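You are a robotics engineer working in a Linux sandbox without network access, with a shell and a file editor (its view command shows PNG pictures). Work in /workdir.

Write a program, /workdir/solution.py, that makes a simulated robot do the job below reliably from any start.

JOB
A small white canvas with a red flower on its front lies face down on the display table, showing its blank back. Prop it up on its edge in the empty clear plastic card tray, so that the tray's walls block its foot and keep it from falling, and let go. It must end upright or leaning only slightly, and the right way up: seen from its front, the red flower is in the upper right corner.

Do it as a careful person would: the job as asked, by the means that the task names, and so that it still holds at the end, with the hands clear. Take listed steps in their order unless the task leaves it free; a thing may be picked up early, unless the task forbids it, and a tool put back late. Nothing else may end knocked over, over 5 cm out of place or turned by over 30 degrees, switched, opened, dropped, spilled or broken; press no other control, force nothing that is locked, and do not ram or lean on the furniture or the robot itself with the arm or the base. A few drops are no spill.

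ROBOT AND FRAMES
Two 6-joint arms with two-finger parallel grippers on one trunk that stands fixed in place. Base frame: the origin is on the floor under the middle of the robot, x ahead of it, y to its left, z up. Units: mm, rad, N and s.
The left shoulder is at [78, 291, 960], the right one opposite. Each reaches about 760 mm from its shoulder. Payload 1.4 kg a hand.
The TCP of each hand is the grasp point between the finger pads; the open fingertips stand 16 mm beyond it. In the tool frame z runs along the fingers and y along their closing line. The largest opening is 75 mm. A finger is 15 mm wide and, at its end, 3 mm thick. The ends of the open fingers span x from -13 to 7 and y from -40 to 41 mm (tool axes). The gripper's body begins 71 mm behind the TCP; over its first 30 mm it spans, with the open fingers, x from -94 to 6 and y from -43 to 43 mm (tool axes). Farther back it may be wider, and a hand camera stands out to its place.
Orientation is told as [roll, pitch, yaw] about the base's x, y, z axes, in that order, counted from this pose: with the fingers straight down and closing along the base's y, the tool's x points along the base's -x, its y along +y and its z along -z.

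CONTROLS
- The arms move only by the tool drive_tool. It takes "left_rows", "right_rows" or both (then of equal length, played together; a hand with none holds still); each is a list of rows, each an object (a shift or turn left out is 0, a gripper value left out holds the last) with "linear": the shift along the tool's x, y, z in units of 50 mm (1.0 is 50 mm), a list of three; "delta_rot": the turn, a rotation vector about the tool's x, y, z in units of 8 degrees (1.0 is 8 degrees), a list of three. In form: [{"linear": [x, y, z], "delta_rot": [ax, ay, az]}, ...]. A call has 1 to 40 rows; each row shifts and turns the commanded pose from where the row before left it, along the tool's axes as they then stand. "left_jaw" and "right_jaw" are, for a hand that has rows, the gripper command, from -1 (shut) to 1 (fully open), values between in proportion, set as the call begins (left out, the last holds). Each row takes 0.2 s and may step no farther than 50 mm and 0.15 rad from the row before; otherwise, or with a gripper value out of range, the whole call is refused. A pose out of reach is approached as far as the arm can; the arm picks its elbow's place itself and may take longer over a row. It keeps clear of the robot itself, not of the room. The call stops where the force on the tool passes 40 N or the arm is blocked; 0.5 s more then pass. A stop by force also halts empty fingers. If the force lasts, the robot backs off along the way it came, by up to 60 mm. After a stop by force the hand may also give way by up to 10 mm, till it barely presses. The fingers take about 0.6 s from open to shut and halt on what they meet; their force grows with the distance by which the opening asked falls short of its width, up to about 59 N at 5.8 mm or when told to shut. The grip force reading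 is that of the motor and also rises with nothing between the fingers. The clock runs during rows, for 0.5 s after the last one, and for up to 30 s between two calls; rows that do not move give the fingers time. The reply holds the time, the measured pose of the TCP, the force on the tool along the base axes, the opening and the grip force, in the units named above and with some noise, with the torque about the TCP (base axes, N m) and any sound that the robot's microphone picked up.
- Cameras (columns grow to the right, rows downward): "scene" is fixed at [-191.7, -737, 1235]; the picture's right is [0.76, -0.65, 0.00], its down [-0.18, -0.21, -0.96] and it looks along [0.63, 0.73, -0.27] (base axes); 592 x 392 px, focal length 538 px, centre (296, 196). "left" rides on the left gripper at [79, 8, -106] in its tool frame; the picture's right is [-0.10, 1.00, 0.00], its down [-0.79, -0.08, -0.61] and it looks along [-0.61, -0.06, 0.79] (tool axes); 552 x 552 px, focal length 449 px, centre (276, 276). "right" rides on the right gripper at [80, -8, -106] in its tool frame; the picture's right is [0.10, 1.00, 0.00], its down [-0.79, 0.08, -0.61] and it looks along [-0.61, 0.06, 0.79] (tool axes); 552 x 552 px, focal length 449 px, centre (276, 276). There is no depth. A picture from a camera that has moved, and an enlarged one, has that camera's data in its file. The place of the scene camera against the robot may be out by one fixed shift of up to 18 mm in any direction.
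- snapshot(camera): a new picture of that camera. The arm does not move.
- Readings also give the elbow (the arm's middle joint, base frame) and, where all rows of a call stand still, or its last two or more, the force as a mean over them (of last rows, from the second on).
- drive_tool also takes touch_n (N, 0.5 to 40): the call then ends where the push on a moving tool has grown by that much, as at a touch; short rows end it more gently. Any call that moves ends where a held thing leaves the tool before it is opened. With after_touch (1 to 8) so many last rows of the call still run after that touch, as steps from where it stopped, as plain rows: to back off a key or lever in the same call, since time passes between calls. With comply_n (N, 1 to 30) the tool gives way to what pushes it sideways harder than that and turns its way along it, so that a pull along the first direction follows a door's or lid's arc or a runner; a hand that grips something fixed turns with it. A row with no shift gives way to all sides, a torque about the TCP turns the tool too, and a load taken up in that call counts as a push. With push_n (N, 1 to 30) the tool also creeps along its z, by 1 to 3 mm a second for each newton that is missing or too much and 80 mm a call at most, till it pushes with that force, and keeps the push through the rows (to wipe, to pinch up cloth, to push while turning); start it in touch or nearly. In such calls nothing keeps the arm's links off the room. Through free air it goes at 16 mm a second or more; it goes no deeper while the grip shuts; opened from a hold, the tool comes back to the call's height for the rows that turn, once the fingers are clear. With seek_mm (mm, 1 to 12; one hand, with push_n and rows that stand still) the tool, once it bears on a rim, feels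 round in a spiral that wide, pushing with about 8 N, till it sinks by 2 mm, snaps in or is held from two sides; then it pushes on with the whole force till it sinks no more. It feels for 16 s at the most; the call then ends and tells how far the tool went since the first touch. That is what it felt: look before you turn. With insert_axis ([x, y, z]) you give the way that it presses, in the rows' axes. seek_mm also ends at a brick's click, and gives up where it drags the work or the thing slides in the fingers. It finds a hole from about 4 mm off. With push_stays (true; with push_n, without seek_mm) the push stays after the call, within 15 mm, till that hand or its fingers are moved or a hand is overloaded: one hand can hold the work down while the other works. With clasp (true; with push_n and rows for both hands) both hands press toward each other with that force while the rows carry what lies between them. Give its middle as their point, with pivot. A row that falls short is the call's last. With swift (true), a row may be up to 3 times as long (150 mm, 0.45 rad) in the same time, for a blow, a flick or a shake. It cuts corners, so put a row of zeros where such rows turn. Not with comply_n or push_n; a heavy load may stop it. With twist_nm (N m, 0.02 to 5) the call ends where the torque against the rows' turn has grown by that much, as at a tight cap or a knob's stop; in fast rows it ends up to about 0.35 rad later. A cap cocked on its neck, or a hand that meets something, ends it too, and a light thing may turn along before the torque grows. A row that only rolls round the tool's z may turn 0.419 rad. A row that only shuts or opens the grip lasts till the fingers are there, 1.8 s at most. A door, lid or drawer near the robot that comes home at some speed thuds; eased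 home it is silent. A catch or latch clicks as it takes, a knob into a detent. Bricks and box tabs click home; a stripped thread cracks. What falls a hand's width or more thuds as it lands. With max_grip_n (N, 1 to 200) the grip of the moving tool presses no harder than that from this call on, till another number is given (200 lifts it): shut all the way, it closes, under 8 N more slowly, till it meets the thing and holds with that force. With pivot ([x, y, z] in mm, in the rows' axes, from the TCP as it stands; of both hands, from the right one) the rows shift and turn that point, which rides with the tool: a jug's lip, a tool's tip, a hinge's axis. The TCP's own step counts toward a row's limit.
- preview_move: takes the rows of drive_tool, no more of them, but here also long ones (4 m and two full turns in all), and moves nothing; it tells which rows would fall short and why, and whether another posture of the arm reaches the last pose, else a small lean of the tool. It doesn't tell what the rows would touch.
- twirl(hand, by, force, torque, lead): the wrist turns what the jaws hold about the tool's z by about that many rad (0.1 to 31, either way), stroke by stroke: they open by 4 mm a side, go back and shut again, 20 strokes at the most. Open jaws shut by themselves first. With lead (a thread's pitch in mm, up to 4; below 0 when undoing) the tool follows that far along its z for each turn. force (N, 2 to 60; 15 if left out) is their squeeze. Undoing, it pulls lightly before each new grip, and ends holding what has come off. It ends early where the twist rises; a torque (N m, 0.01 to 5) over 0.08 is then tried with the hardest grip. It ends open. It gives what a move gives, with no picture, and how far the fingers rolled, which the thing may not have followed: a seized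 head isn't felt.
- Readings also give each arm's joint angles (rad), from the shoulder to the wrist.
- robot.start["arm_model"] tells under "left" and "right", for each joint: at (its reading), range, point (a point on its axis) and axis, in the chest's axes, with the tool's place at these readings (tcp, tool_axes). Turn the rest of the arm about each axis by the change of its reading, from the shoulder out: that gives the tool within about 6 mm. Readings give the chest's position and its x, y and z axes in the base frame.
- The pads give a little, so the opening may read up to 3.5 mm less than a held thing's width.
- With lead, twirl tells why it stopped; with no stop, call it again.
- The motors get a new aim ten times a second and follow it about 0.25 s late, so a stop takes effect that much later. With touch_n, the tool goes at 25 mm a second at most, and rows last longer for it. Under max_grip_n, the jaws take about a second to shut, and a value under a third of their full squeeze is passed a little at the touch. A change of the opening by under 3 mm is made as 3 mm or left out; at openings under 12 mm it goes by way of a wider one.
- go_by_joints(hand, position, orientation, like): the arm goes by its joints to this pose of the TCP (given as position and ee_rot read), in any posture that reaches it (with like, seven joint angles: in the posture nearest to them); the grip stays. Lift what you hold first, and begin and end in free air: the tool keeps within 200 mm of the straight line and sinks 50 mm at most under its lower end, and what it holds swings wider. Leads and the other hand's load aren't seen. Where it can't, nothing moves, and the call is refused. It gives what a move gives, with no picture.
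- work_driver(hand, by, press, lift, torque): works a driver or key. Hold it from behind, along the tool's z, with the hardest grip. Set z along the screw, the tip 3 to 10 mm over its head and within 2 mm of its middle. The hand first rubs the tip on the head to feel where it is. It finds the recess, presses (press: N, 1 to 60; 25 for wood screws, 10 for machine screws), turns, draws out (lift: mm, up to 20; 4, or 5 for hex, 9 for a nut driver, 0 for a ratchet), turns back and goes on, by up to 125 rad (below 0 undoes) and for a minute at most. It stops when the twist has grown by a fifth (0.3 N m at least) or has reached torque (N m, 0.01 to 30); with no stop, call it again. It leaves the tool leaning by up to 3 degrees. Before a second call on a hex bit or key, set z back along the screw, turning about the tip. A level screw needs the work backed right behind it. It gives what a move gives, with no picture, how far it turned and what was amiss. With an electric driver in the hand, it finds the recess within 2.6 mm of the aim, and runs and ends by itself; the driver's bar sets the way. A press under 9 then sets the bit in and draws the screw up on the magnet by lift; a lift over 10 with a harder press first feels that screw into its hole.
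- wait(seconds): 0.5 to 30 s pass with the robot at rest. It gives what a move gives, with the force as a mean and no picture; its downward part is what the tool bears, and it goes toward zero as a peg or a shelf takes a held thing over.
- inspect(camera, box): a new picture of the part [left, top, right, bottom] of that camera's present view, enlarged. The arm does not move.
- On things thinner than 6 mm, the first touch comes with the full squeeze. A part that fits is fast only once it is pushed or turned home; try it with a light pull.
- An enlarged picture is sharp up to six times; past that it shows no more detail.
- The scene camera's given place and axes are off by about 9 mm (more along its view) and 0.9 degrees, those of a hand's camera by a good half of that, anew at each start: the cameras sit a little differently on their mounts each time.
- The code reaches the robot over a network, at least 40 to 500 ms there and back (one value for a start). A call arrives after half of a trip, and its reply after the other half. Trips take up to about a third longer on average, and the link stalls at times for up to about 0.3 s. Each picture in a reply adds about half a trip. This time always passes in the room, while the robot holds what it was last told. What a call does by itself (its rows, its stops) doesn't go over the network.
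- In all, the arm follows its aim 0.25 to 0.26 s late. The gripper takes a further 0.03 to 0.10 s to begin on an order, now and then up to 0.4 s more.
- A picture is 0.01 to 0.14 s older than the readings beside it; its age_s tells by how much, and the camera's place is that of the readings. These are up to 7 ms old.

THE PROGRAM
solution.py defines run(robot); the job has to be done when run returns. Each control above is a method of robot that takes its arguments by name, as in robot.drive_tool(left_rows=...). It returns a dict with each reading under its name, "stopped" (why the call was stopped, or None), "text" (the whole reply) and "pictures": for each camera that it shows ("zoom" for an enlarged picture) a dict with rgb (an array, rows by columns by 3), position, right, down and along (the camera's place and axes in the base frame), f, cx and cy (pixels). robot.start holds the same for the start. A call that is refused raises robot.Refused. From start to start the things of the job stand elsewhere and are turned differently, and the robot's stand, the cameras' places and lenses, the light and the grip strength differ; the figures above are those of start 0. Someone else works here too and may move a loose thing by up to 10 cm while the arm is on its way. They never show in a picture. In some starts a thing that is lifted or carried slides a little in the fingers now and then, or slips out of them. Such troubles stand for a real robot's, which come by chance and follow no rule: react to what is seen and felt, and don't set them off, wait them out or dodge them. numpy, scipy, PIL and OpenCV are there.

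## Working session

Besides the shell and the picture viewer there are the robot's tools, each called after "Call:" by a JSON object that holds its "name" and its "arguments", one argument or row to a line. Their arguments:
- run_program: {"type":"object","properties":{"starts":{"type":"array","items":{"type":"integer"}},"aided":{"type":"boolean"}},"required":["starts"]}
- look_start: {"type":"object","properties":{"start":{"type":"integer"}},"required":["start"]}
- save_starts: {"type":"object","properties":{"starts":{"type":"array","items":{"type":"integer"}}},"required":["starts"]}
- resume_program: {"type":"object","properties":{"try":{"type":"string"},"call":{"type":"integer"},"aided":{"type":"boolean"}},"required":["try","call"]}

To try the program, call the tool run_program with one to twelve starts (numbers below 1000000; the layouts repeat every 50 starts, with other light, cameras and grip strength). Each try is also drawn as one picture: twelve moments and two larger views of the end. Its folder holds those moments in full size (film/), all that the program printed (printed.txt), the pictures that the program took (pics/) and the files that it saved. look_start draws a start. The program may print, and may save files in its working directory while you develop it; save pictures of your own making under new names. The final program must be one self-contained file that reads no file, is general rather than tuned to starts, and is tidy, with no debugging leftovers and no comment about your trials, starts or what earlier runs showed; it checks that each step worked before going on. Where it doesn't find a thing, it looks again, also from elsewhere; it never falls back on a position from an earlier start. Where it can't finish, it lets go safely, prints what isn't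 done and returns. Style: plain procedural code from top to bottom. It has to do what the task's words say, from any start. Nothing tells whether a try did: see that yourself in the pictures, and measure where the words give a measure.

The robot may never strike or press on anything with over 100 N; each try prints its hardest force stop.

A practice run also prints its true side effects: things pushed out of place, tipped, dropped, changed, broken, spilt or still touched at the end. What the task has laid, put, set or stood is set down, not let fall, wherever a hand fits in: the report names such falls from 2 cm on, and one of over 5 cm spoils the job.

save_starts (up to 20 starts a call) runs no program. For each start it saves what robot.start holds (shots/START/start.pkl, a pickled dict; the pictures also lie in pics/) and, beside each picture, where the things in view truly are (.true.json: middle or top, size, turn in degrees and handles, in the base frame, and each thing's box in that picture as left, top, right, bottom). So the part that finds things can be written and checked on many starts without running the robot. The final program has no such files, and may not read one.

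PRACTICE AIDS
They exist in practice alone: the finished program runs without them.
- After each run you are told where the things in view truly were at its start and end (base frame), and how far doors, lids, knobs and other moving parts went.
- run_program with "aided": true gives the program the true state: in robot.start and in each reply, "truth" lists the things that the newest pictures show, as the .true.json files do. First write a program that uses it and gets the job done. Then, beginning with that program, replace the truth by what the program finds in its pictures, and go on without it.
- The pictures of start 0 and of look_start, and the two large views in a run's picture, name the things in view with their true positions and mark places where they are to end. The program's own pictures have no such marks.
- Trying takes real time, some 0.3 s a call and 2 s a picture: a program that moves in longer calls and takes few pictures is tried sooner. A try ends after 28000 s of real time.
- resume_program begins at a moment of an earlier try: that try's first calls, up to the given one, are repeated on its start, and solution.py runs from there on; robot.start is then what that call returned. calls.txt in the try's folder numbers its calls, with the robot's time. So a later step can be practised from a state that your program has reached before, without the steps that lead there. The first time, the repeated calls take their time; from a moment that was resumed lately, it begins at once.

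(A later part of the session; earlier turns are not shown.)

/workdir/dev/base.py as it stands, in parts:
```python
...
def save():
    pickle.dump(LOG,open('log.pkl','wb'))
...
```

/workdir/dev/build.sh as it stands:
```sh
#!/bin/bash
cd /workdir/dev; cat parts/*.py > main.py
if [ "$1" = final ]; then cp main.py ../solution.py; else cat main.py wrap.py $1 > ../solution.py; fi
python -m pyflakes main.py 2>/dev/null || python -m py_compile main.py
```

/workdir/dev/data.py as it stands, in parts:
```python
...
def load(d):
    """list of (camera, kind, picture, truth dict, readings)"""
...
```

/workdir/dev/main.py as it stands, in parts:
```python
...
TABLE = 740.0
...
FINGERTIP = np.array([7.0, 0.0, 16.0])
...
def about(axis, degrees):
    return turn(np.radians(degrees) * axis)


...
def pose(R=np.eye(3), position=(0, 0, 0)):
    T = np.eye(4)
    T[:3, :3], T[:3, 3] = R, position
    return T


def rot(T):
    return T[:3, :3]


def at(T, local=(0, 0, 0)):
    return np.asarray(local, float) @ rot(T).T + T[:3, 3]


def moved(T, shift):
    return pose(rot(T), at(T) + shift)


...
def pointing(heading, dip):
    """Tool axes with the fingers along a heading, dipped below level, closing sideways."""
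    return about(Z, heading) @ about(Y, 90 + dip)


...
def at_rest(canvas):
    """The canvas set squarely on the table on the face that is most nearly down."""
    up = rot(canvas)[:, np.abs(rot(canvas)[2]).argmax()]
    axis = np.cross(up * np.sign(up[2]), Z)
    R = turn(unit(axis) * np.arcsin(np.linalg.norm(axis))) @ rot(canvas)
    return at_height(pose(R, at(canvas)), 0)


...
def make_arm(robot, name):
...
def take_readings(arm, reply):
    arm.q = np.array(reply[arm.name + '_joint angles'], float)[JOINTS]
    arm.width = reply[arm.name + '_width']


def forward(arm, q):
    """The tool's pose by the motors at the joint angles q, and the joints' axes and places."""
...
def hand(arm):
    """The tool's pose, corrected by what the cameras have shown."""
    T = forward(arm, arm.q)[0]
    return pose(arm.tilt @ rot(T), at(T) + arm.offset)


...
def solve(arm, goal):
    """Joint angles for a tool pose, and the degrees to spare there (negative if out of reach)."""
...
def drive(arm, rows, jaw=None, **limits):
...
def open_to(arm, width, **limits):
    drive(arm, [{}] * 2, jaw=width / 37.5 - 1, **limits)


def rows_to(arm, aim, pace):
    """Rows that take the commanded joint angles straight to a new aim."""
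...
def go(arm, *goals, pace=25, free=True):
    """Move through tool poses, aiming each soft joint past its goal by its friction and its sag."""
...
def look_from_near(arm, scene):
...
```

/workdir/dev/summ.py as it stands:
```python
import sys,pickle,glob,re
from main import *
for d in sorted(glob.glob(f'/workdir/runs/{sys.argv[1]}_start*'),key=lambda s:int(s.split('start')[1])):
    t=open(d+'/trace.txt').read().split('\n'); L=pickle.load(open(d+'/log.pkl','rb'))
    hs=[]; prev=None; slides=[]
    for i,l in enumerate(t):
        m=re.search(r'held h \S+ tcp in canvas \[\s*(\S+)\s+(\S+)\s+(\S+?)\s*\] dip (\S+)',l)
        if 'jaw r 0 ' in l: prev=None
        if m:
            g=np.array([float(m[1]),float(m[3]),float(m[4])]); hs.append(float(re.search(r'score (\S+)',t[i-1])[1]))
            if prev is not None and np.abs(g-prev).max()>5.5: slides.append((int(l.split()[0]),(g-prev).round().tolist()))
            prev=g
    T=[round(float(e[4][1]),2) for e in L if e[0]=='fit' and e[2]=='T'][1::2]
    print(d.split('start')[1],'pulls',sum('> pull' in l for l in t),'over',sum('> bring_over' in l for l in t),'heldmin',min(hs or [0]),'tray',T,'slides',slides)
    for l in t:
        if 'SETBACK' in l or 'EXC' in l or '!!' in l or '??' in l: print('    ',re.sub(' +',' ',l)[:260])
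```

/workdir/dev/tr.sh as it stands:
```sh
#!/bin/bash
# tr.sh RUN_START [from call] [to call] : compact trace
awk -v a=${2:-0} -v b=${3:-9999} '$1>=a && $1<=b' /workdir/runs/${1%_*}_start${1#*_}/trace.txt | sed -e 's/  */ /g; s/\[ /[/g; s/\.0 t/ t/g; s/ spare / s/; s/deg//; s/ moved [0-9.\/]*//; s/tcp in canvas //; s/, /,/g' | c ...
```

```bash
cd /workdir/dev; python summ.py 030 | cut -c1-220 | grep -v "did not come over\|out of reach of the left"; ./tr.sh 030_65 0 32
```

```text
62 pulls 2 over 1 heldmin 1.76 tray [1.28, 1.2, 1.1, 0.99, 1.0] slides []
      76 147.9 SETBACK the canvas was not seen upright in the tray ['do_job', 'check_result'] C=[662, -96, 804] y-179.0 t0 T=[659, -94, 785] y2.0 t0
63 pulls 1 over 1 heldmin 1.79 tray [1.34, 1.34, 1.36, 0.76] slides []
64 pulls 2 over 1 heldmin 1.82 tray [1.41, 1.06, 1.03, 0.84] slides []
65 pulls 35 over 0 heldmin 0 tray [1.14, 1.15, 1.09, 1.15, 1.08] slides []
68 pulls 3 over 1 heldmin 1.71 tray [1.19, 1.14, 1.05, 0.86] slides []
69 pulls 1 over 1 heldmin 1.73 tray [1.07, 1.12, 1.14, 0.6] slides [(44, [13.0, -2.0, -2.0]), (53, [1.0, 7.0, -4.0])]
70 pulls 2 over 1 heldmin 1.64 tray [1.27, 1.12, 1.02, 0.94, 0.47, 0.46, 0.2, 0.92] slides []
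      73 172.6 SETBACK the canvas was not seen upright in the tray ['do_job', 'check_result'] C=[632, -92, 804] y178.0 t0 T=[629, -89, 785] y-2.0 t0
72 pulls 2 over 1 heldmin 1.76 tray [1.32, 1.05, 1.01, 0.78] slides []
73 pulls 2 over 1 heldmin 1.77 tray [1.27, 1.34, 1.3, 0.8] slides []
74 pulls 2 over 1 heldmin 1.67 tray [1.13, 1.22, 1.17, 0.97, 0.73, 0.57, 0.08, 0.85, 0.46, -0.07, 0.73, 0.62, 0.09, 0.75, 0.5, 0.63, 0.72, 0.5, 0.1, 0.84, 0.57, 0.15] slides []
      75 181.8 SETBACK the canvas was not seen upright in the tray ['do_job', 'check_result'] C=[615, -93, 804] y171.0 t0 T=[613, -90, 785] y-9.0 t0
     104 259.2 SETBACK the canvas and the tray were not found ['do_job', 'survey'] C=[615, -93, 804] y171.0 t0 T=[613, -90, 785] y-9.0 t0
     132 324.3 SETBACK the canvas and the tray were not found ['do_job', 'survey'] C=[615, -93, 804] y171.0 t0 T=[613, -90, 785] y-9.0 t0
     142 344.1 SETBACK the canvas is turned so that it cannot be set upright ['do_job', 'near_side'] C=[615, -93, 804] y171.0 t0 T=[613, -90, 785] y-9.0 t0
     170 411.1 SETBACK the canvas and the tray were not found ['do_job', 'survey'] C=[615, -93, 804] y171.0 t0 T=[613, -90, 785] y-9.0 t0
77 pulls 1 over 1 heldmin 1.78 tray [1.45, 0.9, 0.63, 0.68, 0.79] slides []
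79 pulls 6 over 0 heldmin 0 tray [1.26, 1.16, 1.29, 1.26, 1.17] slides []
 0 0.0 > do_job
 0 0.0 > survey
 1 2.2 go l [380. 350. 1000.] err [0.3 -1. 1.6] 0.3 s28 w75.0 C=[593,31,752] y180 t90
 2 4.5 go r [469.9 -119.2 1006.5] err [1.2 0.8 -1.1] 0.2 s9 w75.0 C=[593,31,752] y180 t90
 3 4.5 FIT C [581.9 22.1 753.0 hx1.8 upy- t1.2] score 1.98 | C=[593,31,752] y180 t90 T=[612,-94,785] y166 t0
 3 4.5 level [586.9 21.3 752.5 hx1.8 upy- t0.0] tilt [-0.2 -1.1 -0. ] offset [0. 0. -2.3]
 3 4.5 EDGE [543.9 22.6 740.0 hx1.5 upz+ t0.0] inset 43.0
 3 4.5 > find_tray
 3 4.5 FIT T [607.5 -104.8 743.7 hx167.8 upz+ t0.5] score 0.88 | C=[593,31,752] y180 t90 T=[612,-94,785] y166 t0
 4 4.5 FIT T [606.4 -105.2 742.8 hx167.2 upz+ t0.7] score 1.14 | C=[593,31,752] y180 t90 T=[612,-94,785] y166 t0
 4 4.5 flower None
 5 11.3 go r [380. -350. 1000.] err [0.3 -0.4 -0. ] 0.3 s28 w75.0 C=[593,31,752] y180 t90
 5 11.3 > draw_over_edge
 5 11.3 > look_from_near
 6 16.0 go l [476.6 32.9 845.2] err [0.7 -0.9 -0.5] 0.3 s27 w75.0 C=[593,31,752] y180 t90
 7 16.0 FIT C [608.8 45.5 736.9 hx-178.3 upy- t4.0] score 1.98 | C=[593,31,752] y180 t90 T=[612,-94,785] y166 t0
 7 16.0 FIT C [608.7 45.5 736.9 hx1.7 upy- t4.0] score 1.92 | C=[593,31,752] y180 t90 T=[612,-94,785] y166 t0
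 7 16.0 level [615.7 43.4 752.5 hx1.6 upy- t0.0] tilt [-1.2 -3.8 0. ] offset [0. 0. 6.8]
 8 19.1 go l [505.5 54.9 845.2] err [-0.6 1.9 -0.7] 0.3 s23 w75.0 C=[593,31,752] y180 t90
 9 19.1 FIT C [616.0 43.4 751.9 hx1.6 upy- t0.3] score 2.00 | C=[593,31,752] y180 t90 T=[612,-94,785] y166 t0
 9 19.1 FIT C [616.0 43.4 751.9 hx1.6 upy- t0.3] score 2.00 | C=[593,31,752] y180 t90 T=[612,-94,785] y166 t0
 9 19.1 level [616.3 43.8 752.5 hx1.6 upy- t0.0] tilt [-1. -4.1 -0. ] offset [0. 0. 7.]
 9 19.1 EDGE [573.4 42.7 740.0 hx1.5 upz+ t0.0] inset 43.0
 9 19.1 > pull
 9 19.1 chose (35,0)
 10 26.3 jaw l 0 -> 0.2 C=[593,31,752] y180 t90
 11 28.6 go l [634.4 56.3 826.9] err [0.2 -0.3 -0.2] 0.4 s16 w0.2 C=[593,31,752] y180 t90
 12 30.2 go l [684.4 57.6 801.9] err [0.9 0.1 2.4] 0.2 s5 w0.2 C=[593,31,752] y180 t90
 13 32.1 go l [684.4 57.6 766.9] err [-1.1 0.8 -0.4] 0.1 s5 w0.2 C=[593,31,752] y180 t90
 14 34.8 go l [651.5 56.7 766.9] err [0.7 0.8 -1.6] 0.3 s14 w0.2 C=[588,30,752] y-179 t90
 15 37.7 go l [651.5 56.7 826.9] err [-0.6 1. -4. ] 0.3 s13 w0.2 C=[588,30,752] y-179 t90
 16 39.3 jaw l 75 -> 75.0 C=[588,30,752] y-179 t90
 16 39.3 > look_from_near
 17 42.0 go l [483.1 54.7 845.2] err [-0.1 0.1 -0.2] 0.2 s26 w75.0 C=[588,30,752] y-179 t90
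 18 42.0 FIT C [612.4 42.2 753.4 hx2.1 upy- t0.2] score 2.00 | C=[588,30,752] y-179 t90 T=[612,-94,785] y166 t0
 18 42.0 FIT C [612.4 42.2 753.4 hx2.1 upy- t0.1] score 1.99 | C=[588,30,752] y-179 t90 T=[612,-94,785] y166 t0
 18 42.0 level [612.2 42.3 752.5 hx2.1 upy- t0.0] tilt [-0.9 -3.9 -0. ] offset [0. 0. 6.4]
 18 42.0 EDGE [572.9 41.3 740.0 hx1.5 upz+ t0.0] inset 39.3
 18 42.0 > pull
 18 42.0 chose (35,0)
 19 49.1 jaw l 0 -> 0.0 C=[588,30,752] y-179 t90
 20 51.8 go l [630.2 54.8 826.9] err [0.3 0.5 0.4] 0.1 s17 w0.0 C=[588,30,752] y-179 t90
 21 53.5 go l [680.2 56.1 801.9] err [2.5 -0.7 6.2] 0.4 s7 w0.0 C=[588,30,752] y-179 t90
 22 54.7 go l [680.2 56.1 801.9] err [-1.6 1.1 -4.1] 0.3 s7 w0.0 C=[588,30,752] y-179 t90
 23 56.0 go l [680.2 56.1 801.9] err [-0.6 0.6 -2.3] 0.4 s7 w0.0 C=[588,30,752] y-179 t90
 24 57.9 go l [680.2 56.1 766.9] err [-1.6 0.9 -3.2] 0.5 s7 w0.0 C=[588,30,752] y-179 t90
 25 60.5 go l [645.9 55.2 766.9] err [1. 0.1 -0.3] 0.2 s15 w0.0 C=[585,30,752] y-179 t90
 26 63.4 go l [645.9 55.2 826.9] err [-0.9 0.5 -2.2] 0.2 s14 w0.0 C=[584,30,752] y-179 t90
 27 64.9 jaw l 75 -> 75.0 C=[584,30,752] y-179 t90
 27 64.9 > look_from_near
 28 67.5 go l [482.6 53.3 845.2] err [-0.5 0.1 0. ] 0.2 s26 w75.0 C=[584,30,752] y-179 t90
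 29 67.5 FIT C [607.8 42.7 751.7 hx2.9 upy- t0.1] score 2.00 | C=[584,30,752] y-179 t90 T=[612,-94,785] y166 t0
 29 67.5 FIT C [607.8 42.7 751.8 hx2.9 upy- t0.2] score 1.99 | C=[584,30,752] y-179 t90 T=[612,-94,785] y166 t0
 29 67.5 level [607.9 42.5 752.5 hx2.9 upy- t0.0] tilt [-1. -4. -0.] offset [0. 0. 7.]
 29 67.5 EDGE [572.4 41.6 740.0 hx1.5 upz+ t0.0] inset 35.5
 29 67.5 > pull
 29 67.5 chose (35,0)
 30 74.7 jaw l 0 -> 0.4 C=[584,30,752] y-179 t90
 31 77.4 go l [625.8 55. 826.9] err [-1.3 0.8 -0.3] 0.4 s18 w0.4 C=[584,30,752] y-179 t90
 32 79.1 go l [675.8 56.3 801.9] err [3.2 -2. 9.2] 1.0 s8 w0.4 C=[584,30,752] y-179 t90
```

```bash
cd /workdir/dev; grep -E "EDGE|> pull" /workdir/runs/030_start65/trace.txt | grep EDGE | sed 's/.*inset//' | tr '\n' ' '; echo; for s in 62 63 64 68 69 70 72 73 74 77; do echo -n "$s: "; grep EDGE /workdir/runs/030_start$s/trace.txt | sed 's/.*inset//' | head -6| tr '\n' ' '; grep -m2 level /workdir/runs/030_start$s/trace.txt | tail -1 | sed 's/.*tilt//'; done; ls /workdir/runs/030_start65/film; ./tr.sh 030_79 5 24 | grep -v "^ *[0-9]* [0-9.]* FIT"
```

```text
 43.0  43.0  39.3  35.5  32.1  31.1  29.9  28.6  28.7  27.9  29.0  29.3  28.9  28.4  28.0  27.1  27.6  27.2  26.4  27.0  27.6  27.8  27.3  27.0  26.9  27.3  27.3  26.4  27.2  27.0  27.3  26.8  27.0  27.1  28.1  28.7  27.9  28.3  29.0  28.0  27.3  27.5  27.5  26.5  26.3 
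62:  43.0  43.3  35.1  21.2  65.0  [ 1.9  3.9 -0. ] offset [  0.    0.  -12.5]
63:  42.9  43.6  20.1  [ 1.3 -1.8 -0. ] offset [-0.   0.   2.4]
64:  43.3  43.3  35.8  22.6  [-2.8 -4.1  0. ] offset [ 0.   0.  16.1]
68:  43.0  43.2  66.8  25.4  14.7  [0.7 1.7 0. ] offset [-0.   0.  -4.9]
69:  43.0  43.2  24.4  [-4.2 -2.9  0. ] offset [ 0.   0.  10.6]
70:  42.9  43.2  25.4  17.0  177.3  104.3  [ 0.7 -1.1 -0. ] offset [-0.   0.   2.7]
72:  42.8  43.2  30.5  23.4  [ 0.8 -1.3  0. ] offset [0.  0.  4.3]
73:  43.0  43.2  28.2  19.0  [ 0.6 -2.4  0. ] offset [ 0.   0.  14.1]
74:  43.2  43.2  31.7  24.4  68.3  67.3  [0.5 1.2 0. ] offset [-0.   0.  -4.7]
77:  43.0  43.3  22.4  [ 2.  -1.5 -0. ] offset [0.  0.  2.1]
00_0s.png
01_49s.png
02_75s.png
03_122s.png
04_180s.png
05_228s.png
06_326s.png
07_412s.png
08_564s.png
09_780s.png
10_877s.png
11_1003s.png
 5 11.6 go r [380. -350. 1000.] err [-0.8 -1. -1.3] 0.3 s28 w75.0 C=[643,31,752] y180 t90
 5 11.6 > draw_over_edge
 5 11.6 > look_from_near
 6 16.2 go l [536.5 44.3 844.8] err [-0.9 -0.9 -0.2] 0.3 s20 w75.0 C=[643,31,752] y180 t90
 7 16.2 level [649.0 26.5 752.5 hx-2.2 upy- t0.0] tilt [-0. 0.6 -0. ] offset [0. 0. 0.1]
 7 16.2 EDGE [605.6 24.8 740.0 hx-2.0 upz+ t0.0] inset 43.3
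 7 16.2 > pull
 7 16.2 chose (30,-10)
 8 23.5 jaw l 0 -> 0.0 C=[643,31,752] y180 t90
 9 25.7 go l [667.9 36.2 827.5] err [1.2 3.4 1.3] 0.1 s17 w0.0 C=[722,23,752] y-179 t90
 10 27.3 go l [717.8 34.5 802.5] err [2. 1.5 1.6] 0.1 s5 w0.0 C=[722,23,752] y-179 t90
 11 29.2 go l [717.8 34.5 767.5] err [4.8 -3.4 13.7] 2.0 s5 w0.0 C=[722,23,752] y-179 t90
 12 32.6 go l [684.5 35.6 767.5] err [7.5 -2.8 14.3] 2.9 s14 w0.0 C=[722,23,752] y-179 t90
 13 35.3 go l [684.5 35.6 827.5] err [-1.1 0.8 -4.5] 0.2 s14 w0.0 C=[722,23,752] y-179 t90
 14 37.3 jaw l 75 -> 75.0 C=[722,23,752] y-179 t90
 14 37.3 > look_from_near
 15 40.0 go l [517. 38.5 844.8] err [-2.1 2.8 -1.8] 0.6 s23 w75.0 C=[722,23,752] y-179 t90
 16 40.0 level [727.6 16.6 752.5 hx-1.0 upy- t0.0] tilt [-0.2 0.7 -0. ] offset [0. 0. 0.4]
 17 43.1 go l [576.2 35.3 869.8] err [1.6 2.5 1.4] 0.2 s12 w75.0 C=[722,23,752] y-179 t90
 18 43.1 level [729.5 21.3 752.5 hx-1.0 upy- t0.0] tilt [-0.1 0.9 0. ] offset [0. 0. -0.4]
 18 43.1 EDGE [607.1 25.6 740.0 hx-2.0 upz+ t0.0] inset 122.4
 18 43.1 > pull
 18 43.1 SETBACK the work is out of reach of the left arm ['do_job','draw_over_edge','pull','easiest'] C=[722,23,752] y-179 t90 T=[654,-106,785] y170 t0
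 18 43.1 > let_go
 19 45.8 jaw r 75 -> 75.0 C=[722,23,752] y-179 t90
 20 47.0 go r [380. -350. 1000.] err [-0.7 0.9 -0.8] 0.4 s28 w75.0 C=[722,23,752] y-179 t90
 20 47.0 > let_go
 20 47.0 > release
 21 49.8 jaw l 42 -> 42.0 C=[722,23,752] y-179 t90
 22 53.1 go l [547.3 42.9 950.8] err [0.8 -1.6 -3.3] 0.5 s12 w42.0 C=[722,23,752] y-179 t90
 23 54.7 go l [522.3 47.1 1003.1] err [0.7 -3. -1.1] 0.6 s10 w42.0 C=[722,23,752] y-179 t90
 24 56.0 jaw l 75 -> 75.0 C=[722,23,752] y-179 t90
```

View /workdir/runs/030_start65/film.png

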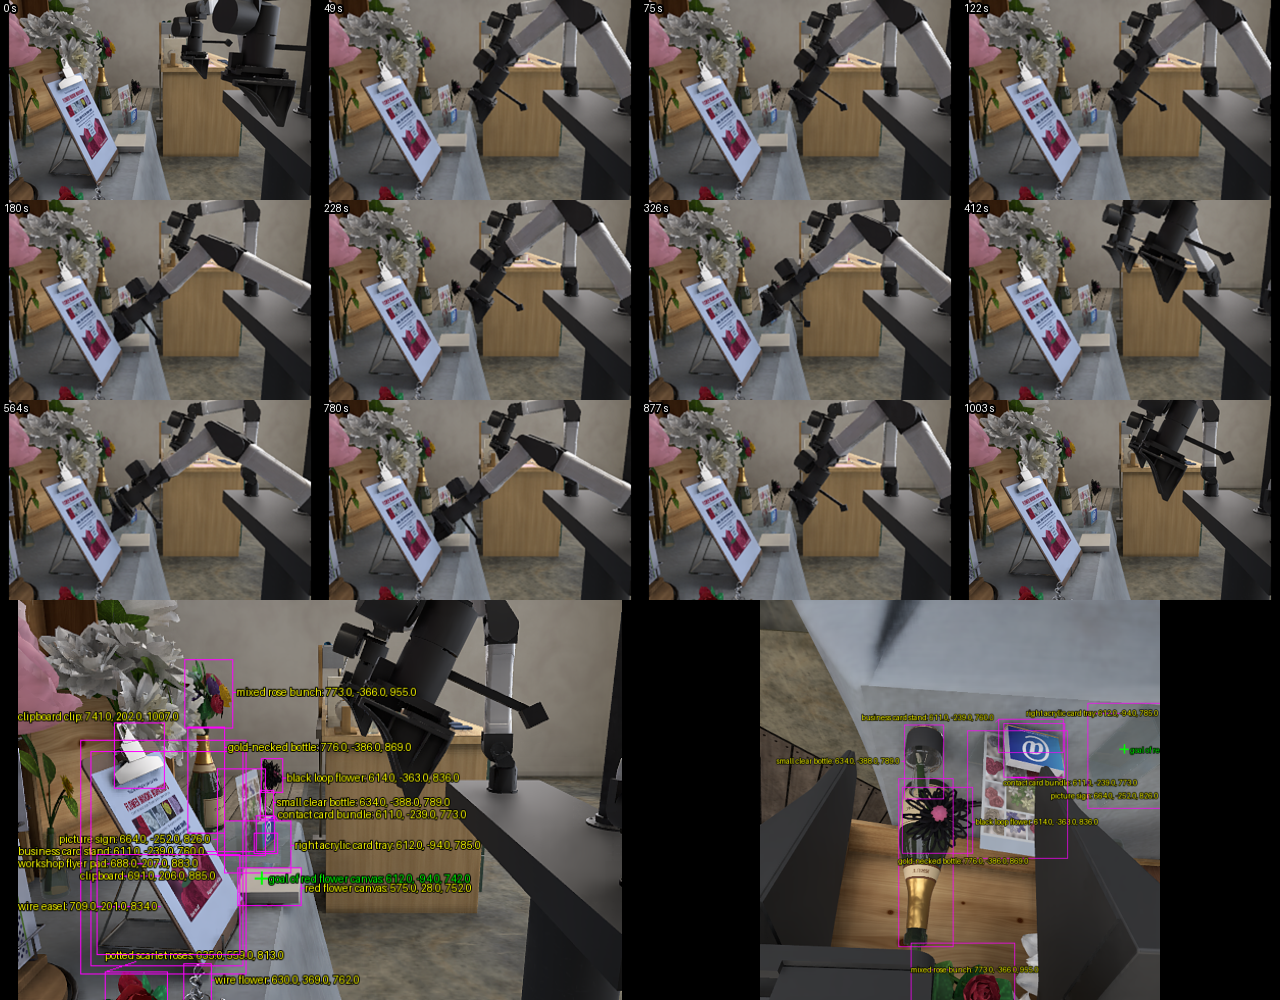

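```bash
cd /workdir/dev; cat x3.py; for r in 023 024 025; do echo == $r; cut -c1-200 /workdir/runs/${r}_start4/printed.txt | head -24; done
```

```text
SOFT=np.array([10,10,10,54,54,54])/1e6
def _run(robot):
    left, right = make_arm(robot, 'left'), make_arm(robot, 'right')
    scene=SimpleNamespace(canvas=at_rest(pose(about(X,-90),[643,31,752])),edge=pose(position=[600,0,TABLE]))
    look_from_near(left,scene)
    open_to(left,0,max_grip_n=10)
    for dip,k,off in ((60,4,-20),(55,4,-10),(50,5,-5),(45,5,0),(70,4,-20)):
        R=pointing(-20,dip); c=_TR['C']['centre']
        top=at(scene.canvas)+[c[0]-643+off,c[1]-31,12.5]
        T=pose(R,top-R@FINGERTIP)
        try:
            go(left,moved(T,25*Z),moved(T,10*Z))
            keep=left.sag.copy()
            go(left,T,pace=8,free=False)
            _,axes,points=forward(left,left.q)
            left.sag=keep-k*SOFT*np.cross(axes,top-points)[:,2]
            left.aim0=left.aim.copy(); drive(left,rows_to(left,left.aim+left.sag-keep,10)+[{}])
            r=robot.wait(seconds=0.5); print(dip,k,'force',r['left_wrist_force'],at(hand(left),FINGERTIP)-top,_TR['C']['centre'],(left.sag-keep)*1000)
            go(left,moved(hand(left),-30*X),pace=5,free=False); r=robot.wait(seconds=0.5); print('   ',r['left_wrist_force'],at(hand(left),FINGERTIP)-top,_TR['C']['centre'],_TR['C']['yaw'])
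            drive(left,rows_to(left,left.aim-left.sag+keep,10)+[{}]); left.sag=keep
            go(left,moved(hand(left),25*Z),free=False)
        except Setback as e: print(e)
        if _TR['C']['centre'][0]<618:
            R=pointing(0,35); c=_TR['C']['centre']; T=pose(R,at(scene.canvas)+[c[0]-643-65,c[1]-31,2]-R@FINGERTIP)
            go(left,moved(T,50*Z),T); go(left,moved(T,50*X),pace=6,free=False); go(left,moved(T,50*Z))
== 023
35 25 force [-3.3, 2.9, 4.5] [15.2 -6.8  2.7] [643.0, 31.0, 752.0]
    [4.9, -3.2, 1.2] [-2.4 -7.3  3.9] [643.0, 31.0, 752.0]
35 40 force [-4.8, 2.8, 6.5] [ 21.3 -12.7   2.2] [643.0, 30.0, 752.0]
    [4.0, -1.8, 2.4] [  4.1 -10.5   3.3] [643.0, 30.0, 752.0]
20 30 force [-2.1, 2.0, 4.9] [14.2 -8.1  4.3] [643.0, 30.0, 752.0]
    [4.3, -2.0, 0.7] [-4.2 -6.5  4.8] [643.0, 30.0, 752.0]
50 30 force [-3.0, 0.7, 7.3] [13.  -6.8  0.8] [654.0, 26.0, 752.0]
    [4.9, -2.1, 2.8] [  2.1 -10.1   1.9] [654.0, 26.0, 752.0]
35 60 force [-4.8, 1.8, 6.7] [ 32.5 -14.8   2.7] [654.0, 26.0, 752.0]
    [4.2, -1.7, 5.0] [ 14.3 -16.1   3.1] [654.0, 26.0, 752.0]
== 024
55 4 force [4.6, -2.7, 5.5] [ 2.4 -1.7  0.8] [643.0, 31.0, 752.0] [ 0.  24.2 14.5 25.1 -1.1 -0.1]
    [7.4, -3.3, 0.4] [-0.9 -4.6  2.2] [642.0, 31.0, 752.0] 180.0
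50 7 force [-1.2, 0.2, 6.5] [ 0.5 -1.8  0.5] [642.0, 31.0, 752.0] [ 0.  42.2 26.  51.6 -2.5 -0.1]
    [7.2, -2.4, 3.4] [-1.9 -4.5  2.3] [641.0, 31.0, 752.0] 180.0
45 7 force [-1.9, 0.5, 8.8] [ 0.7 -0.9  0.9] [641.0, 31.0, 752.0] [ 0.  42.5 26.7 58.7 -2.4 -0.6]
    [4.5, -1.8, 4.3] [-6.3 -1.4  2.3] [642.0, 31.0, 752.0] 180.0
40 10 force [-1.2, 0.7, 8.9] [ 4.3 -1.4  0.7] [642.0, 31.0, 752.0] [ 0.  61.2 38.8 92.9 -4.  -0.3]
    [3.9, -1.4, 5.1] [-2.9 -1.8  0.8] [642.0, 31.0, 752.0] 180.0
stopped in row 12 (left hand): the arm was blocked (hand on something outside); the commanded pose is now the measured one
stopped in row 12 (left hand): the arm was blocked (hand on something outside); the commanded pose is now the measured one
== 025
a pose is out of reach of the left arm
55 4 force [-7.9, 4.0, 5.7] [ 0.2  0.2 -0.1] [643.0, 31.0, 752.0] [ 0.  24.7 14.7 25.4 -0.9 -0.2]
    [7.1, -2.9, 0.5] [-20.1   0.9   1.5] [634.0, 32.0, 752.0] 179.0
50 5 force [0.2, -0.4, 6.5] [-0.1 -2.4  0.5] [634.0, 32.0, 752.0] [ 0.  30.7 18.8 36.8 -1.8  0. ]
    [7.2, -2.2, 2.2] [-20.1  -1.5   2.5] [621.0, 34.0, 752.0] 178.0
45 5 force [0.9, -0.8, 5.7] [ 2.9 -0.3  2. ] [620.0, 34.0, 752.0] [ 0.  30.2 19.  42.  -1.7 -0.4]
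    [4.7, -1.9, 2.5] [-22.8  -0.2   2.5] [620.0, 34.0, 752.0] 178.0
a pose is out of reach of the left arm
```

```bash
cd /workdir/runs/030_start79; ls pics | head -30; python - <<'E'
from PIL import Image
import glob
f=sorted(glob.glob('pics/*left*.png'))
print(f[:8])
ims=[Image.open(x).convert('RGB').resize((552,552)) for x in f[2:4]]
ims.append(Image.open(sorted(glob.glob('pics/*right*.png'))[2]).convert('RGB').resize((552,552)))
o=Image.new('RGB',(552*3,552))
for i,m in enumerate(ims): o.paste(m,(552*i,0))
o.save('/tmp/a.png')
E
```

```text
000_left.json
000_left.png
000_right.json
000_right.png
000_scene.json
000_scene.png
003_right.json
003_right.png
004_zoom.json
004_zoom.png
009_left.json
009_left.png
021_left.json
021_left.png
024_left.json
024_left.png
037_right.json
037_right.png
038_zoom.json
038_zoom.png
042_left.json
042_left.png
055_right.json
055_right.png
056_zoom.json
056_zoom.png
061_left.json
061_left.png
074_right.json
074_right.png
['pics/000_left.png', 'pics/009_left.png', 'pics/021_left.png', 'pics/024_left.png', 'pics/042_left.png', 'pics/061_left.png', 'pics/079_left.png', 'pics/096_left.png']
```

View /tmp/a.png

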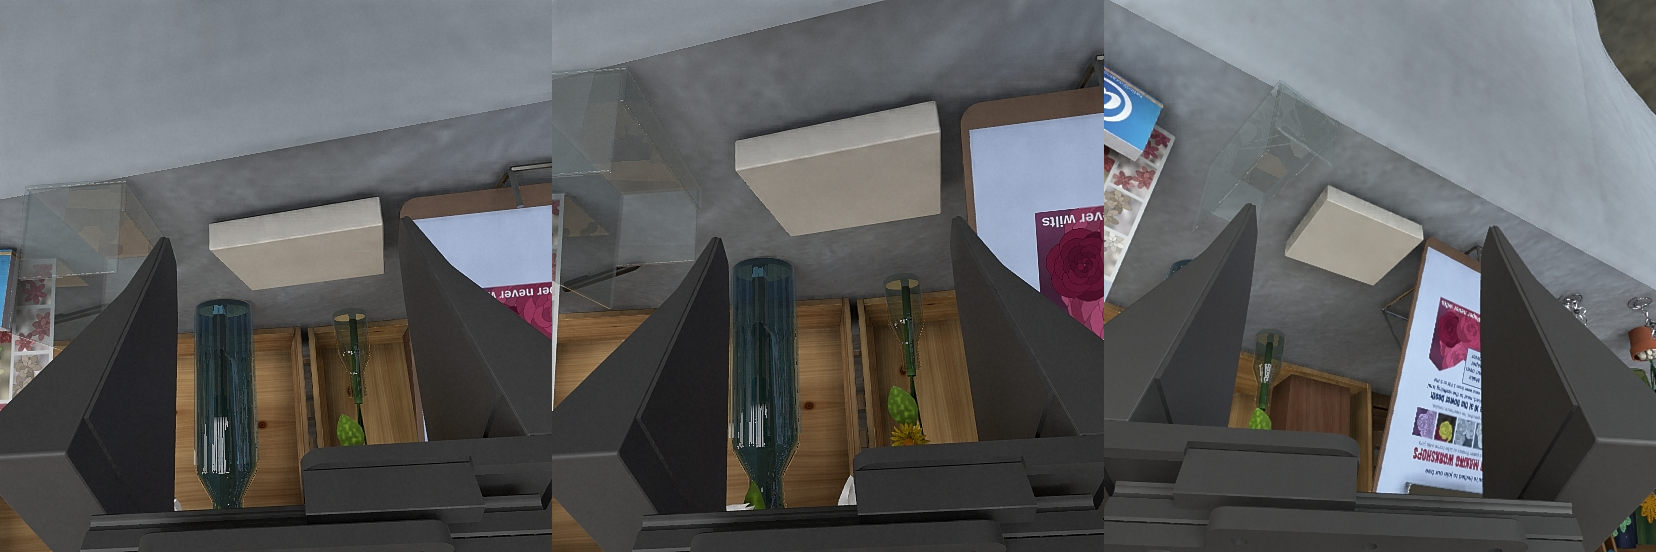

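```bash
cd /workdir/dev; head -12 plan.py; cat > r1.py <<'E'
import pickle,glob
from main import *
st=pickle.load(open(sorted(glob.glob('/workdir/shots/*/start.pkl'))[0],'rb'))
rob=SimpleNamespace(start=st)
L,R_=make_arm(rob,'left'),make_arm(rob,'right')
print(L.points.round(), at(L.tool).round(), L.limits.round(2), L.straight)
def maxx(arm,y,z,dip,head,roll=0,need=0):
    R=pointing(head,dip)@about(Z,roll); lo,hi=500,850
    for _ in range(8):
        m=(lo+hi)/2
        if solve(arm,pose(R,np.array([m,y,z])-R@FINGERTIP))[1]>=need: lo=m
        else: hi=m
    return round(lo)
for arm,s in ((L,-1),(R_,1)):
  for y in (80,30,-20,-70):
    print(arm.name,y,[ (dip,[maxx(arm,y,765,dip,s*h) for h in (0,20,35)]) for dip in (28,40,45,50,55)])
E
python r1.py
```

```text
from main import *; import pickle,time; from lays import LAY
import main
np.set_printoptions(precision=0,suppress=True,linewidth=200)
st=pickle.load(open('/workdir/shots/1/start.pkl','rb'))
arm=make_arm(SimpleNamespace(start=st),'right'); left=make_arm(SimpleNamespace(start=st),'left')
seen=set(); E=main.easiest; last=[None]
def e2(a,o,p,w=5):
    r=E(a,o,p,w); last[0]=(r,min(solve(a,g)[1] for g in p(r))); return r
main.easiest=e2
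for s,(c,t,yaw) in LAY.items():
    k=(tuple(t),yaw)
    if k in seen: continue
[[ 60. 300. -41.]
 [ 78. 291.   0.]
 [114. 272. 261.]
 [338. 157. 267.]
 [373. 139. 193.]
 [338. 157. 158.]] [294. 156.  27.] [[-2.58 -1.54  0.03 -1.54  0.03 -2.06]
 [ 3.02  2.06  3.05  1.54  3.11  2.06]] 0.2397749500755484
left 80 [(28, [752, 761, 752]), (40, [712, 720, 713]), (45, [693, 701, 696]), (50, [672, 679, 675]), (55, [650, 657, 653])]
left 30 [(28, [728, 743, 738]), (40, [687, 702, 698]), (45, [668, 682, 679]), (50, [646, 659, 657]), (55, [624, 635, 634])]
left -20 [(28, [698, 720, 719]), (40, [657, 678, 676]), (45, [637, 656, 656]), (50, [615, 633, 634]), (55, [592, 608, 609])]
left -70 [(28, [661, 691, 694]), (40, [618, 646, 650]), (45, [596, 623, 627]), (50, [574, 598, 604]), (55, [551, 572, 578])]
right 80 [(28, [653, 685, 689]), (40, [608, 638, 644]), (45, [588, 616, 622]), (50, [564, 592, 597]), (55, [541, 564, 571])]
right 30 [(28, [691, 715, 715]), (40, [650, 671, 672]), (45, [629, 650, 652]), (50, [607, 627, 629]), (55, [585, 601, 604])]
right -20 [(28, [723, 739, 734]), (40, [682, 697, 694]), (45, [663, 676, 675]), (50, [641, 654, 653]), (55, [619, 631, 630])]
right -70 [(28, [747, 757, 749]), (40, [708, 717, 712]), (45, [689, 697, 693]), (50, [667, 676, 672]), (55, [645, 653, 650])]
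```

```bash
cd /workdir/dev; sed -i '/^print(L.points/d; /^for arm,s in/,$d' r1.py; cat > r2.py <<'E'
from r1 import *
for y in (60,20,-20):
  for roll in (0,45,90,110,-45,-90,-110):
    print(y,roll,(pointing(0,0)@about(Z,roll))[:,0].round(1),[ (dip,max((maxx(L,y,765,dip,-h,roll),h) for h in (10,20,30,40))) for dip in (20,30,40,50)])
E
python r2.py
```

```text
60 0 [ 0.  0. -1.] [(20, (773, 20)), (30, (749, 20)), (40, (713, 20)), (50, (672, 20))]
60 45 [ 0.   0.7 -0.7] [(20, (782, 30)), (30, (760, 30)), (40, (728, 40)), (50, (690, 40))]
60 90 [ 0.  1. -0.] [(20, (791, 30)), (30, (778, 40)), (40, (756, 40)), (50, (724, 40))]
60 110 [-0.   0.9  0.3] [(20, (793, 30)), (30, (784, 30)), (40, (765, 30)), (50, (735, 30))]
60 -45 [ 0.  -0.7 -0.7] [(20, (780, 10)), (30, (760, 10)), (40, (728, 10)), (50, (690, 10))]
60 -90 [ 0. -1. -0.] [(20, (788, 10)), (30, (776, 10)), (40, (753, 10)), (50, (721, 10))]
60 -110 [-0.  -0.9  0.3] [(20, (791, 10)), (30, (783, 10)), (40, (764, 10)), (50, (735, 10))]
20 0 [ 0.  0. -1.] [(20, (758, 20)), (30, (732, 20)), (40, (697, 30)), (50, (654, 30))]
20 45 [ 0.   0.7 -0.7] [(20, (767, 30)), (30, (745, 40)), (40, (713, 40)), (50, (674, 40))]
20 90 [ 0.  1. -0.] [(20, (776, 40)), (30, (764, 40)), (40, (741, 40)), (50, (708, 40))]
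20 110 [-0.   0.9  0.3] [(20, (778, 40)), (30, (768, 30)), (40, (749, 30)), (50, (717, 30))]
20 -45 [ 0.  -0.7 -0.7] [(20, (767, 10)), (30, (745, 10)), (40, (713, 10)), (50, (674, 10))]
20 -90 [ 0. -1. -0.] [(20, (776, 10)), (30, (764, 10)), (40, (741, 10)), (50, (708, 10))]
20 -110 [-0.  -0.9  0.3] [(20, (778, 10)), (30, (769, 10)), (40, (743, 20)), (50, (715, 20))]
-20 0 [ 0.  0. -1.] [(20, (741, 30)), (30, (715, 30)), (40, (678, 30)), (50, (634, 30))]
-20 45 [ 0.   0.7 -0.7] [(20, (749, 40)), (30, (727, 40)), (40, (694, 40)), (50, (653, 40))]
-20 90 [ 0.  1. -0.] [(20, (760, 40)), (30, (747, 40)), (40, (723, 40)), (50, (689, 40))]
-20 110 [-0.   0.9  0.3] [(20, (761, 40)), (30, (753, 40)), (40, (728, 30)), (50, (697, 30))]
-20 -45 [ 0.  -0.7 -0.7] [(20, (749, 10)), (30, (727, 10)), (40, (694, 10)), (50, (654, 10))]
-20 -90 [ 0. -1. -0.] [(20, (760, 10)), (30, (747, 10)), (40, (723, 10)), (50, (690, 10))]
-20 -110 [-0.  -0.9  0.3] [(20, (761, 10)), (30, (749, 20)), (40, (730, 20)), (50, (700, 20))]
```

```bash
cd /workdir/dev; cat > x4.py <<'E'

def _run(robot):
    left = make_arm(robot, 'left')
    scene=SimpleNamespace(canvas=at_rest(pose(about(X,-90),[643,31,752])),edge=pose(position=[600,0,TABLE]))
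    look_from_near(left,scene)
    go(left,pose(pointing(-10,30),[668,36,828]))
    go(left,pose(pointing(-10,50),[540,40,860]))
    look_from_near(left,scene)
    shift=at(scene.canvas)-_TR['C']['centre']
    open_to(left,0,max_grip_n=10)
    for roll,dip,head,push in ((-90,40,-10,4),(-90,48,-10,4),(-105,52,-15,4),(-90,55,-10,4),(-90,60,-10,4),(-90,45,-10,8)):
        R=pointing(head,dip)@about(Z,roll); c=_TR['C']['centre']
        top=np.array(c)+shift+[-34,0,12.5]
        T=pose(R,top-R@[0,0,16])
        try:
            go(left,moved(T,40*Z-10*X),moved(T,15*Z))
            go(left,moved(T,-3*Z),pace=8,free=False)
            h0=at(hand(left),[0,0,16])
            Rm=rot(forward(left,left.q)[0])
            r=robot.drive_tool(left_rows=[{}]*6+[{'linear':(Rm.T@[-4/50,0,0]).tolist()}]*8,push_n=push,insert_axis=(Rm.T@-Z).tolist())
            take_readings(left,r); left.aim=left.q.copy()
            print(roll,dip,push,'h0',h0-top,'h1',at(hand(left),[0,0,16])-top,'F',r['left_wrist_force'],c,_TR['C']['centre'],_TR['C']['yaw'],r['stopped'],r['text'].split('\n')[-1][:100])
            go(left,moved(hand(left),35*Z),free=False)
        except Setback as e: print(roll,dip,e)
        if _TR['C']['centre'][0]<625: break
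E
./build.sh x4.py
```

```text
(no output)
```

Call:
{"name": "run_program", "arguments": {
  "starts": [79],
  "aided": true
}}

```text
start 79: the program ran to its end; ended at 71 s after 27 calls; force stops 0; side effects: none; picture: runs/031_start79/film.png
truly, at the start (base frame, mm): red flower canvas middle [643.0, 31.0, 752.0], turned 180.0 degrees; right card tray top [654.0, -106.0, 742.0], turned 170.0 degrees; right acrylic card tray middle [654.0, -106.0, 785.0], turned 170.0 degrees; contact card bundle middle [661.0, -239.0, 773.0], turned -104.0 degrees; black loop flower middle [664.0, -363.0, 836.0], turned -89.0 degrees; business card stand middle [661.0, -239.0, 760.0], turned -104.0 degrees; picture sign middle [714.0, -252.0, 826.0], turned -104.0 degrees
truly, at the end (base frame, mm): red flower canvas middle [717.0, 14.0, 752.0], turned -174.0 degrees; right card tray top [654.0, -106.0, 742.0], turned 170.0 degrees; right acrylic card tray middle [654.0, -106.0, 785.0], turned 170.0 degrees; wire easel middle [759.0, 201.0, 834.0], turned -95.0 degrees; workshop flyer pad middle [743.0, 202.0, 887.0], turned -95.0 degrees; clipboard middle [746.0, 202.0, 889.0], turned -95.0 degrees; contact card bundle middle [661.0, -239.0, 773.0], turned -104.0 degrees; business card stand middle [661.0, -239.0, 760.0], turned -104.0 degrees; picture sign middle [714.0, -252.0, 826.0], turned -104.0 degrees; ribbed blue vase middle [900.0, -106.0, 863.0], turned -90.0 degrees; clipboard clip middle [788.0, 199.0, 1015.0], turned to -1.1 degrees (shut -3.0, open 25.0); slim clear vase middle [1010.0, 41.0, 797.0], turned -90.0 degrees; yellow daisy sprig middle [998.0, 55.0, 897.0], turned -89.0 degrees; black pen middle [852.0, -275.0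, 745.0], turned -72.0 degrees; white dahlia bouquet middle [888.0, -86.0, 988.0], turned -90.0 degrees; black loop flower middle [664.0, -363.0, 836.0], turned -89.0 degrees
truly, parts that move: clipboard clip turns from -3 (shut) to 25 (open) degrees: -1.1 at the start, -1.1 to -1.1 on the way, -1.1 at the end
-90 40 4 h0 [-0.7 -1.3 -4.3] h1 [-10.8  -3.2 -21.4] F [1.0, 1.8, 3.8] [643.0, 31.0, 752.0] [702.0, 23.0, 752.0] -174.0 None chest axes: [[1.0, 0.0, 0.0], [0.0, 1.0, 0.0], [0.0, 0.0, 1.0]]
-90 48 4 h0 [-90.3  10.8 -48.4] h1 [-91.7  10.5 -47.5] F [-6.5, 2.5, 9.5] [702.0, 23.0, 752.0] [702.0, 23.0, 752.0] -174.0 None chest axes: [[1.0, 0.0, 0.0005], [0.0, 1.0, -0.0001], [-0.0005, 0.0001, 1.0]]
-105 52 4 h0 [41.8  4.  35.3] h1 [20.  -0.4  5.8] F [6.3, -2.2, -1.2] [702.0, 23.0, 752.0] [701.0, 23.0, 752.0] -174.0 None chest axes: [[1.0, 0.0, 0.0], [0.0, 1.0, 0.0], [0.0, 0.0, 1.0]]
-90 55 4 h0 [-0.7 -0.9  2.5] h1 [-2.4 -5.5  2.5] F [7.3, -3.1, 1.8] [700.0, 24.0, 752.0] [713.0, 18.0, 752.0] -174.0 None chest axes: [[1.0, 0.0, 0.0], [0.0, 1.0, 0.0], [0.0, 0.0, 1.0]]
-90 60 a pose is out of reach of the left arm
-90 45 8 h0 [-4.9 -1.8  1.2] h1 [-6.  -5.5  8.3] F [0.6, -0.4, 0.4] [700.0, 22.0, 752.0] [717.0, 14.0, 752.0] -174.0 stopped in row 14 (left hand): the arm was blocked (hand on something outside); the commanded pose is now the measured one stopped in row 14 (left hand): the arm was blocked (hand on something outside); the commanded pose i
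```

```bash
cd /workdir/dev; cat > x4.py <<'E'

SOFT=np.array([10,10,10,54,54,54])/1e6
def _run(robot):
    left = make_arm(robot, 'left')
    scene=SimpleNamespace(canvas=at_rest(pose(about(X,-90),[643,31,752])),edge=pose(position=[600,0,TABLE]))
    look_from_near(left,scene)
    shift=at(scene.canvas)-_TR['C']['centre']
    open_to(left,0,max_grip_n=10)
    def here(): return np.array(_TR['C']['centre'])+shift
    def load(F,p):
        _,axes,points=forward(left,left.q)
        return SOFT*(np.cross(axes,p-points)@F)
    for roll,dip,head,k in ((-90,35,-10,4),(-90,42,-10,4),(-90,50,-10,4),(-105,50,-15,4),(-90,42,-10,2),(-90,50,-10,2.5),(90,45,-30,4),(-60,45,-10,4)):
        try:
            if _TR['C']['centre'][0]<700:
                R=pointing(-10,35); T=pose(R,here()+[-70,0,2]-R@FINGERTIP)
                go(left,moved(T,60*Z),T); go(left,moved(T,(16+720-_TR['C']['centre'][0])*X),pace=6,free=False); go(left,moved(hand(left),60*Z-20*X))
            R=pointing(head,dip)@about(Z,roll); c=_TR['C']['centre']
            top=here()+[-32,0,12.5]
            T=pose(R,top-R@[0,0,16])
            go(left,moved(T,50*Z-20*X)); go(left,moved(T,15*Z))
            keep=left.sag.copy()
            go(left,moved(T,-5*Z),pace=8,free=False)
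            left.sag=keep+load(-k*Z,top)
            drive(left,rows_to(left,left.aim+left.sag-keep,10)+[{}])
            h0=at(hand(left),[0,0,16]); c1=_TR['C']['centre']
            left.sag=keep+load(-k*Z-0.8*k*X,top)
            go(left,moved(hand(left),-30*X),pace=5,free=False); r=robot.wait(seconds=0.5)
            h1=at(hand(left),[0,0,16]); c2=_TR['C']['centre']
            drive(left,rows_to(left,left.aim-left.sag+keep,10)+[{}]); left.sag=keep
            go(left,moved(hand(left),35*Z),free=False)
            print(roll,dip,k,'h0',h0-top,'h1',h1-top,'F',r['left_wrist_force'],c[:2],c1[:2],c2[:2],_TR['C']['centre'][:2],_TR['C']['yaw'])
        except Setback as e: print(roll,dip,e)
E
./build.sh x4.py
```

```text
(no output)
```

Call:
{"name": "run_program", "arguments": {
  "starts": [4],
  "aided": true
}}

```text
start 4: the program ran to its end; ended at 158 s after 76 calls; force stops 0; side effects: none; picture: runs/032_start4/film.png
truly, at the start (base frame, mm): red flower canvas middle [643.0, 31.0, 752.0], turned 180.0 degrees; right card tray top [666.0, -102.0, 742.0], turned 145.0 degrees; right acrylic card tray middle [666.0, -102.0, 785.0], turned 145.0 degrees; contact card bundle middle [661.0, -239.0, 773.0], turned -104.0 degrees; black loop flower middle [664.0, -363.0, 836.0], turned -89.0 degrees; business card stand middle [661.0, -239.0, 760.0], turned -104.0 degrees; picture sign middle [714.0, -252.0, 826.0], turned -104.0 degrees
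truly, at the end (base frame, mm): red flower canvas middle [724.0, 39.0, 752.0], turned -168.0 degrees; right card tray top [666.0, -102.0, 742.0], turned 145.0 degrees; right acrylic card tray middle [666.0, -102.0, 785.0], turned 145.0 degrees; wire easel middle [759.0, 201.0, 834.0], turned -95.0 degrees; workshop flyer pad middle [743.0, 203.0, 887.0], turned -95.0 degrees; clipboard middle [746.0, 202.0, 889.0], turned -95.0 degrees; contact card bundle middle [661.0, -239.0, 773.0], turned -104.0 degrees; business card stand middle [661.0, -239.0, 760.0], turned -104.0 degrees; picture sign middle [714.0, -252.0, 826.0], turned -104.0 degrees; ribbed blue vase middle [900.0, -106.0, 863.0], turned -90.0 degrees; slim clear vase middle [1010.0, 41.0, 797.0], turned -90.0 degrees; yellow daisy sprig middle [998.0, 55.0, 897.0], turned -89.0 degrees; white dahlia bouquet middle [888.0, -86.0, 988.0], turned -90.0 degrees; black loop flower middle [664.0, -363.0, 836.0], turned -89.0 degrees; wire flower middle [630.0, 466.0, 771.0], turned -102.0 degrees; gold-necked bottle middle [826.0, -386.0, 869.0], turned -90.0 degrees
-90 35 4 h0 [ 4.  -4.5  6.3] h1 [-25.2  -5.9   8. ] F [4.9, -1.2, 1.3] [725.0, 38.0] [728.0, 37.0] [705.0, 36.0] [704.0, 36.0] -169.0
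-90 42 4 h0 [ 5.6 -1.8  5.2] h1 [-24.   -6.2   6.6] F [4.6, -0.9, 1.9] [704.0, 36.0] [706.0, 36.0] [704.0, 36.0] [704.0, 36.0] -169.0
-90 50 4 h0 [ 3.8 -2.9  3.7] h1 [-24.4  -6.2   5.7] F [5.6, -1.8, 1.9] [704.0, 36.0] [706.0, 35.0] [685.0, 33.0] [685.0, 33.0] -171.0
-105 50 4 h0 [ 4.1 -4.1  5.5] h1 [-23.7  -6.8   8. ] F [6.8, -1.4, 1.5] [726.0, 39.0] [729.0, 39.0] [707.0, 37.0] [707.0, 37.0] -169.0
-90 42 2 h0 [ 5.  -3.8  7.1] h1 [-25.1  -5.3   7.8] F [4.6, -2.2, -0.1] [707.0, 37.0] [708.0, 36.0] [705.0, 36.0] [705.0, 36.0] -169.0
-90 50 2.5 h0 [ 3.4 -3.1  4.3] h1 [-22.5  -4.2   6.8] F [5.3, -1.5, 0.4] [705.0, 36.0] [708.0, 35.0] [693.0, 34.0] [693.0, 34.0] -170.0
90 45 4 h0 [ 4.6 -4.4  5.5] h1 [-25.6  -9.2   7. ] F [4.6, -2.1, 1.5] [725.0, 40.0] [726.0, 39.0] [723.0, 39.0] [723.0, 39.0] -168.0
-60 45 4 h0 [ 6.5 -2.6  7.2] h1 [-42.5  -1.7 -16.1] F [0.7, 0.3, 1.6] [723.0, 39.0] [724.0, 39.0] [724.0, 39.0] [724.0, 39.0] -168.0
```

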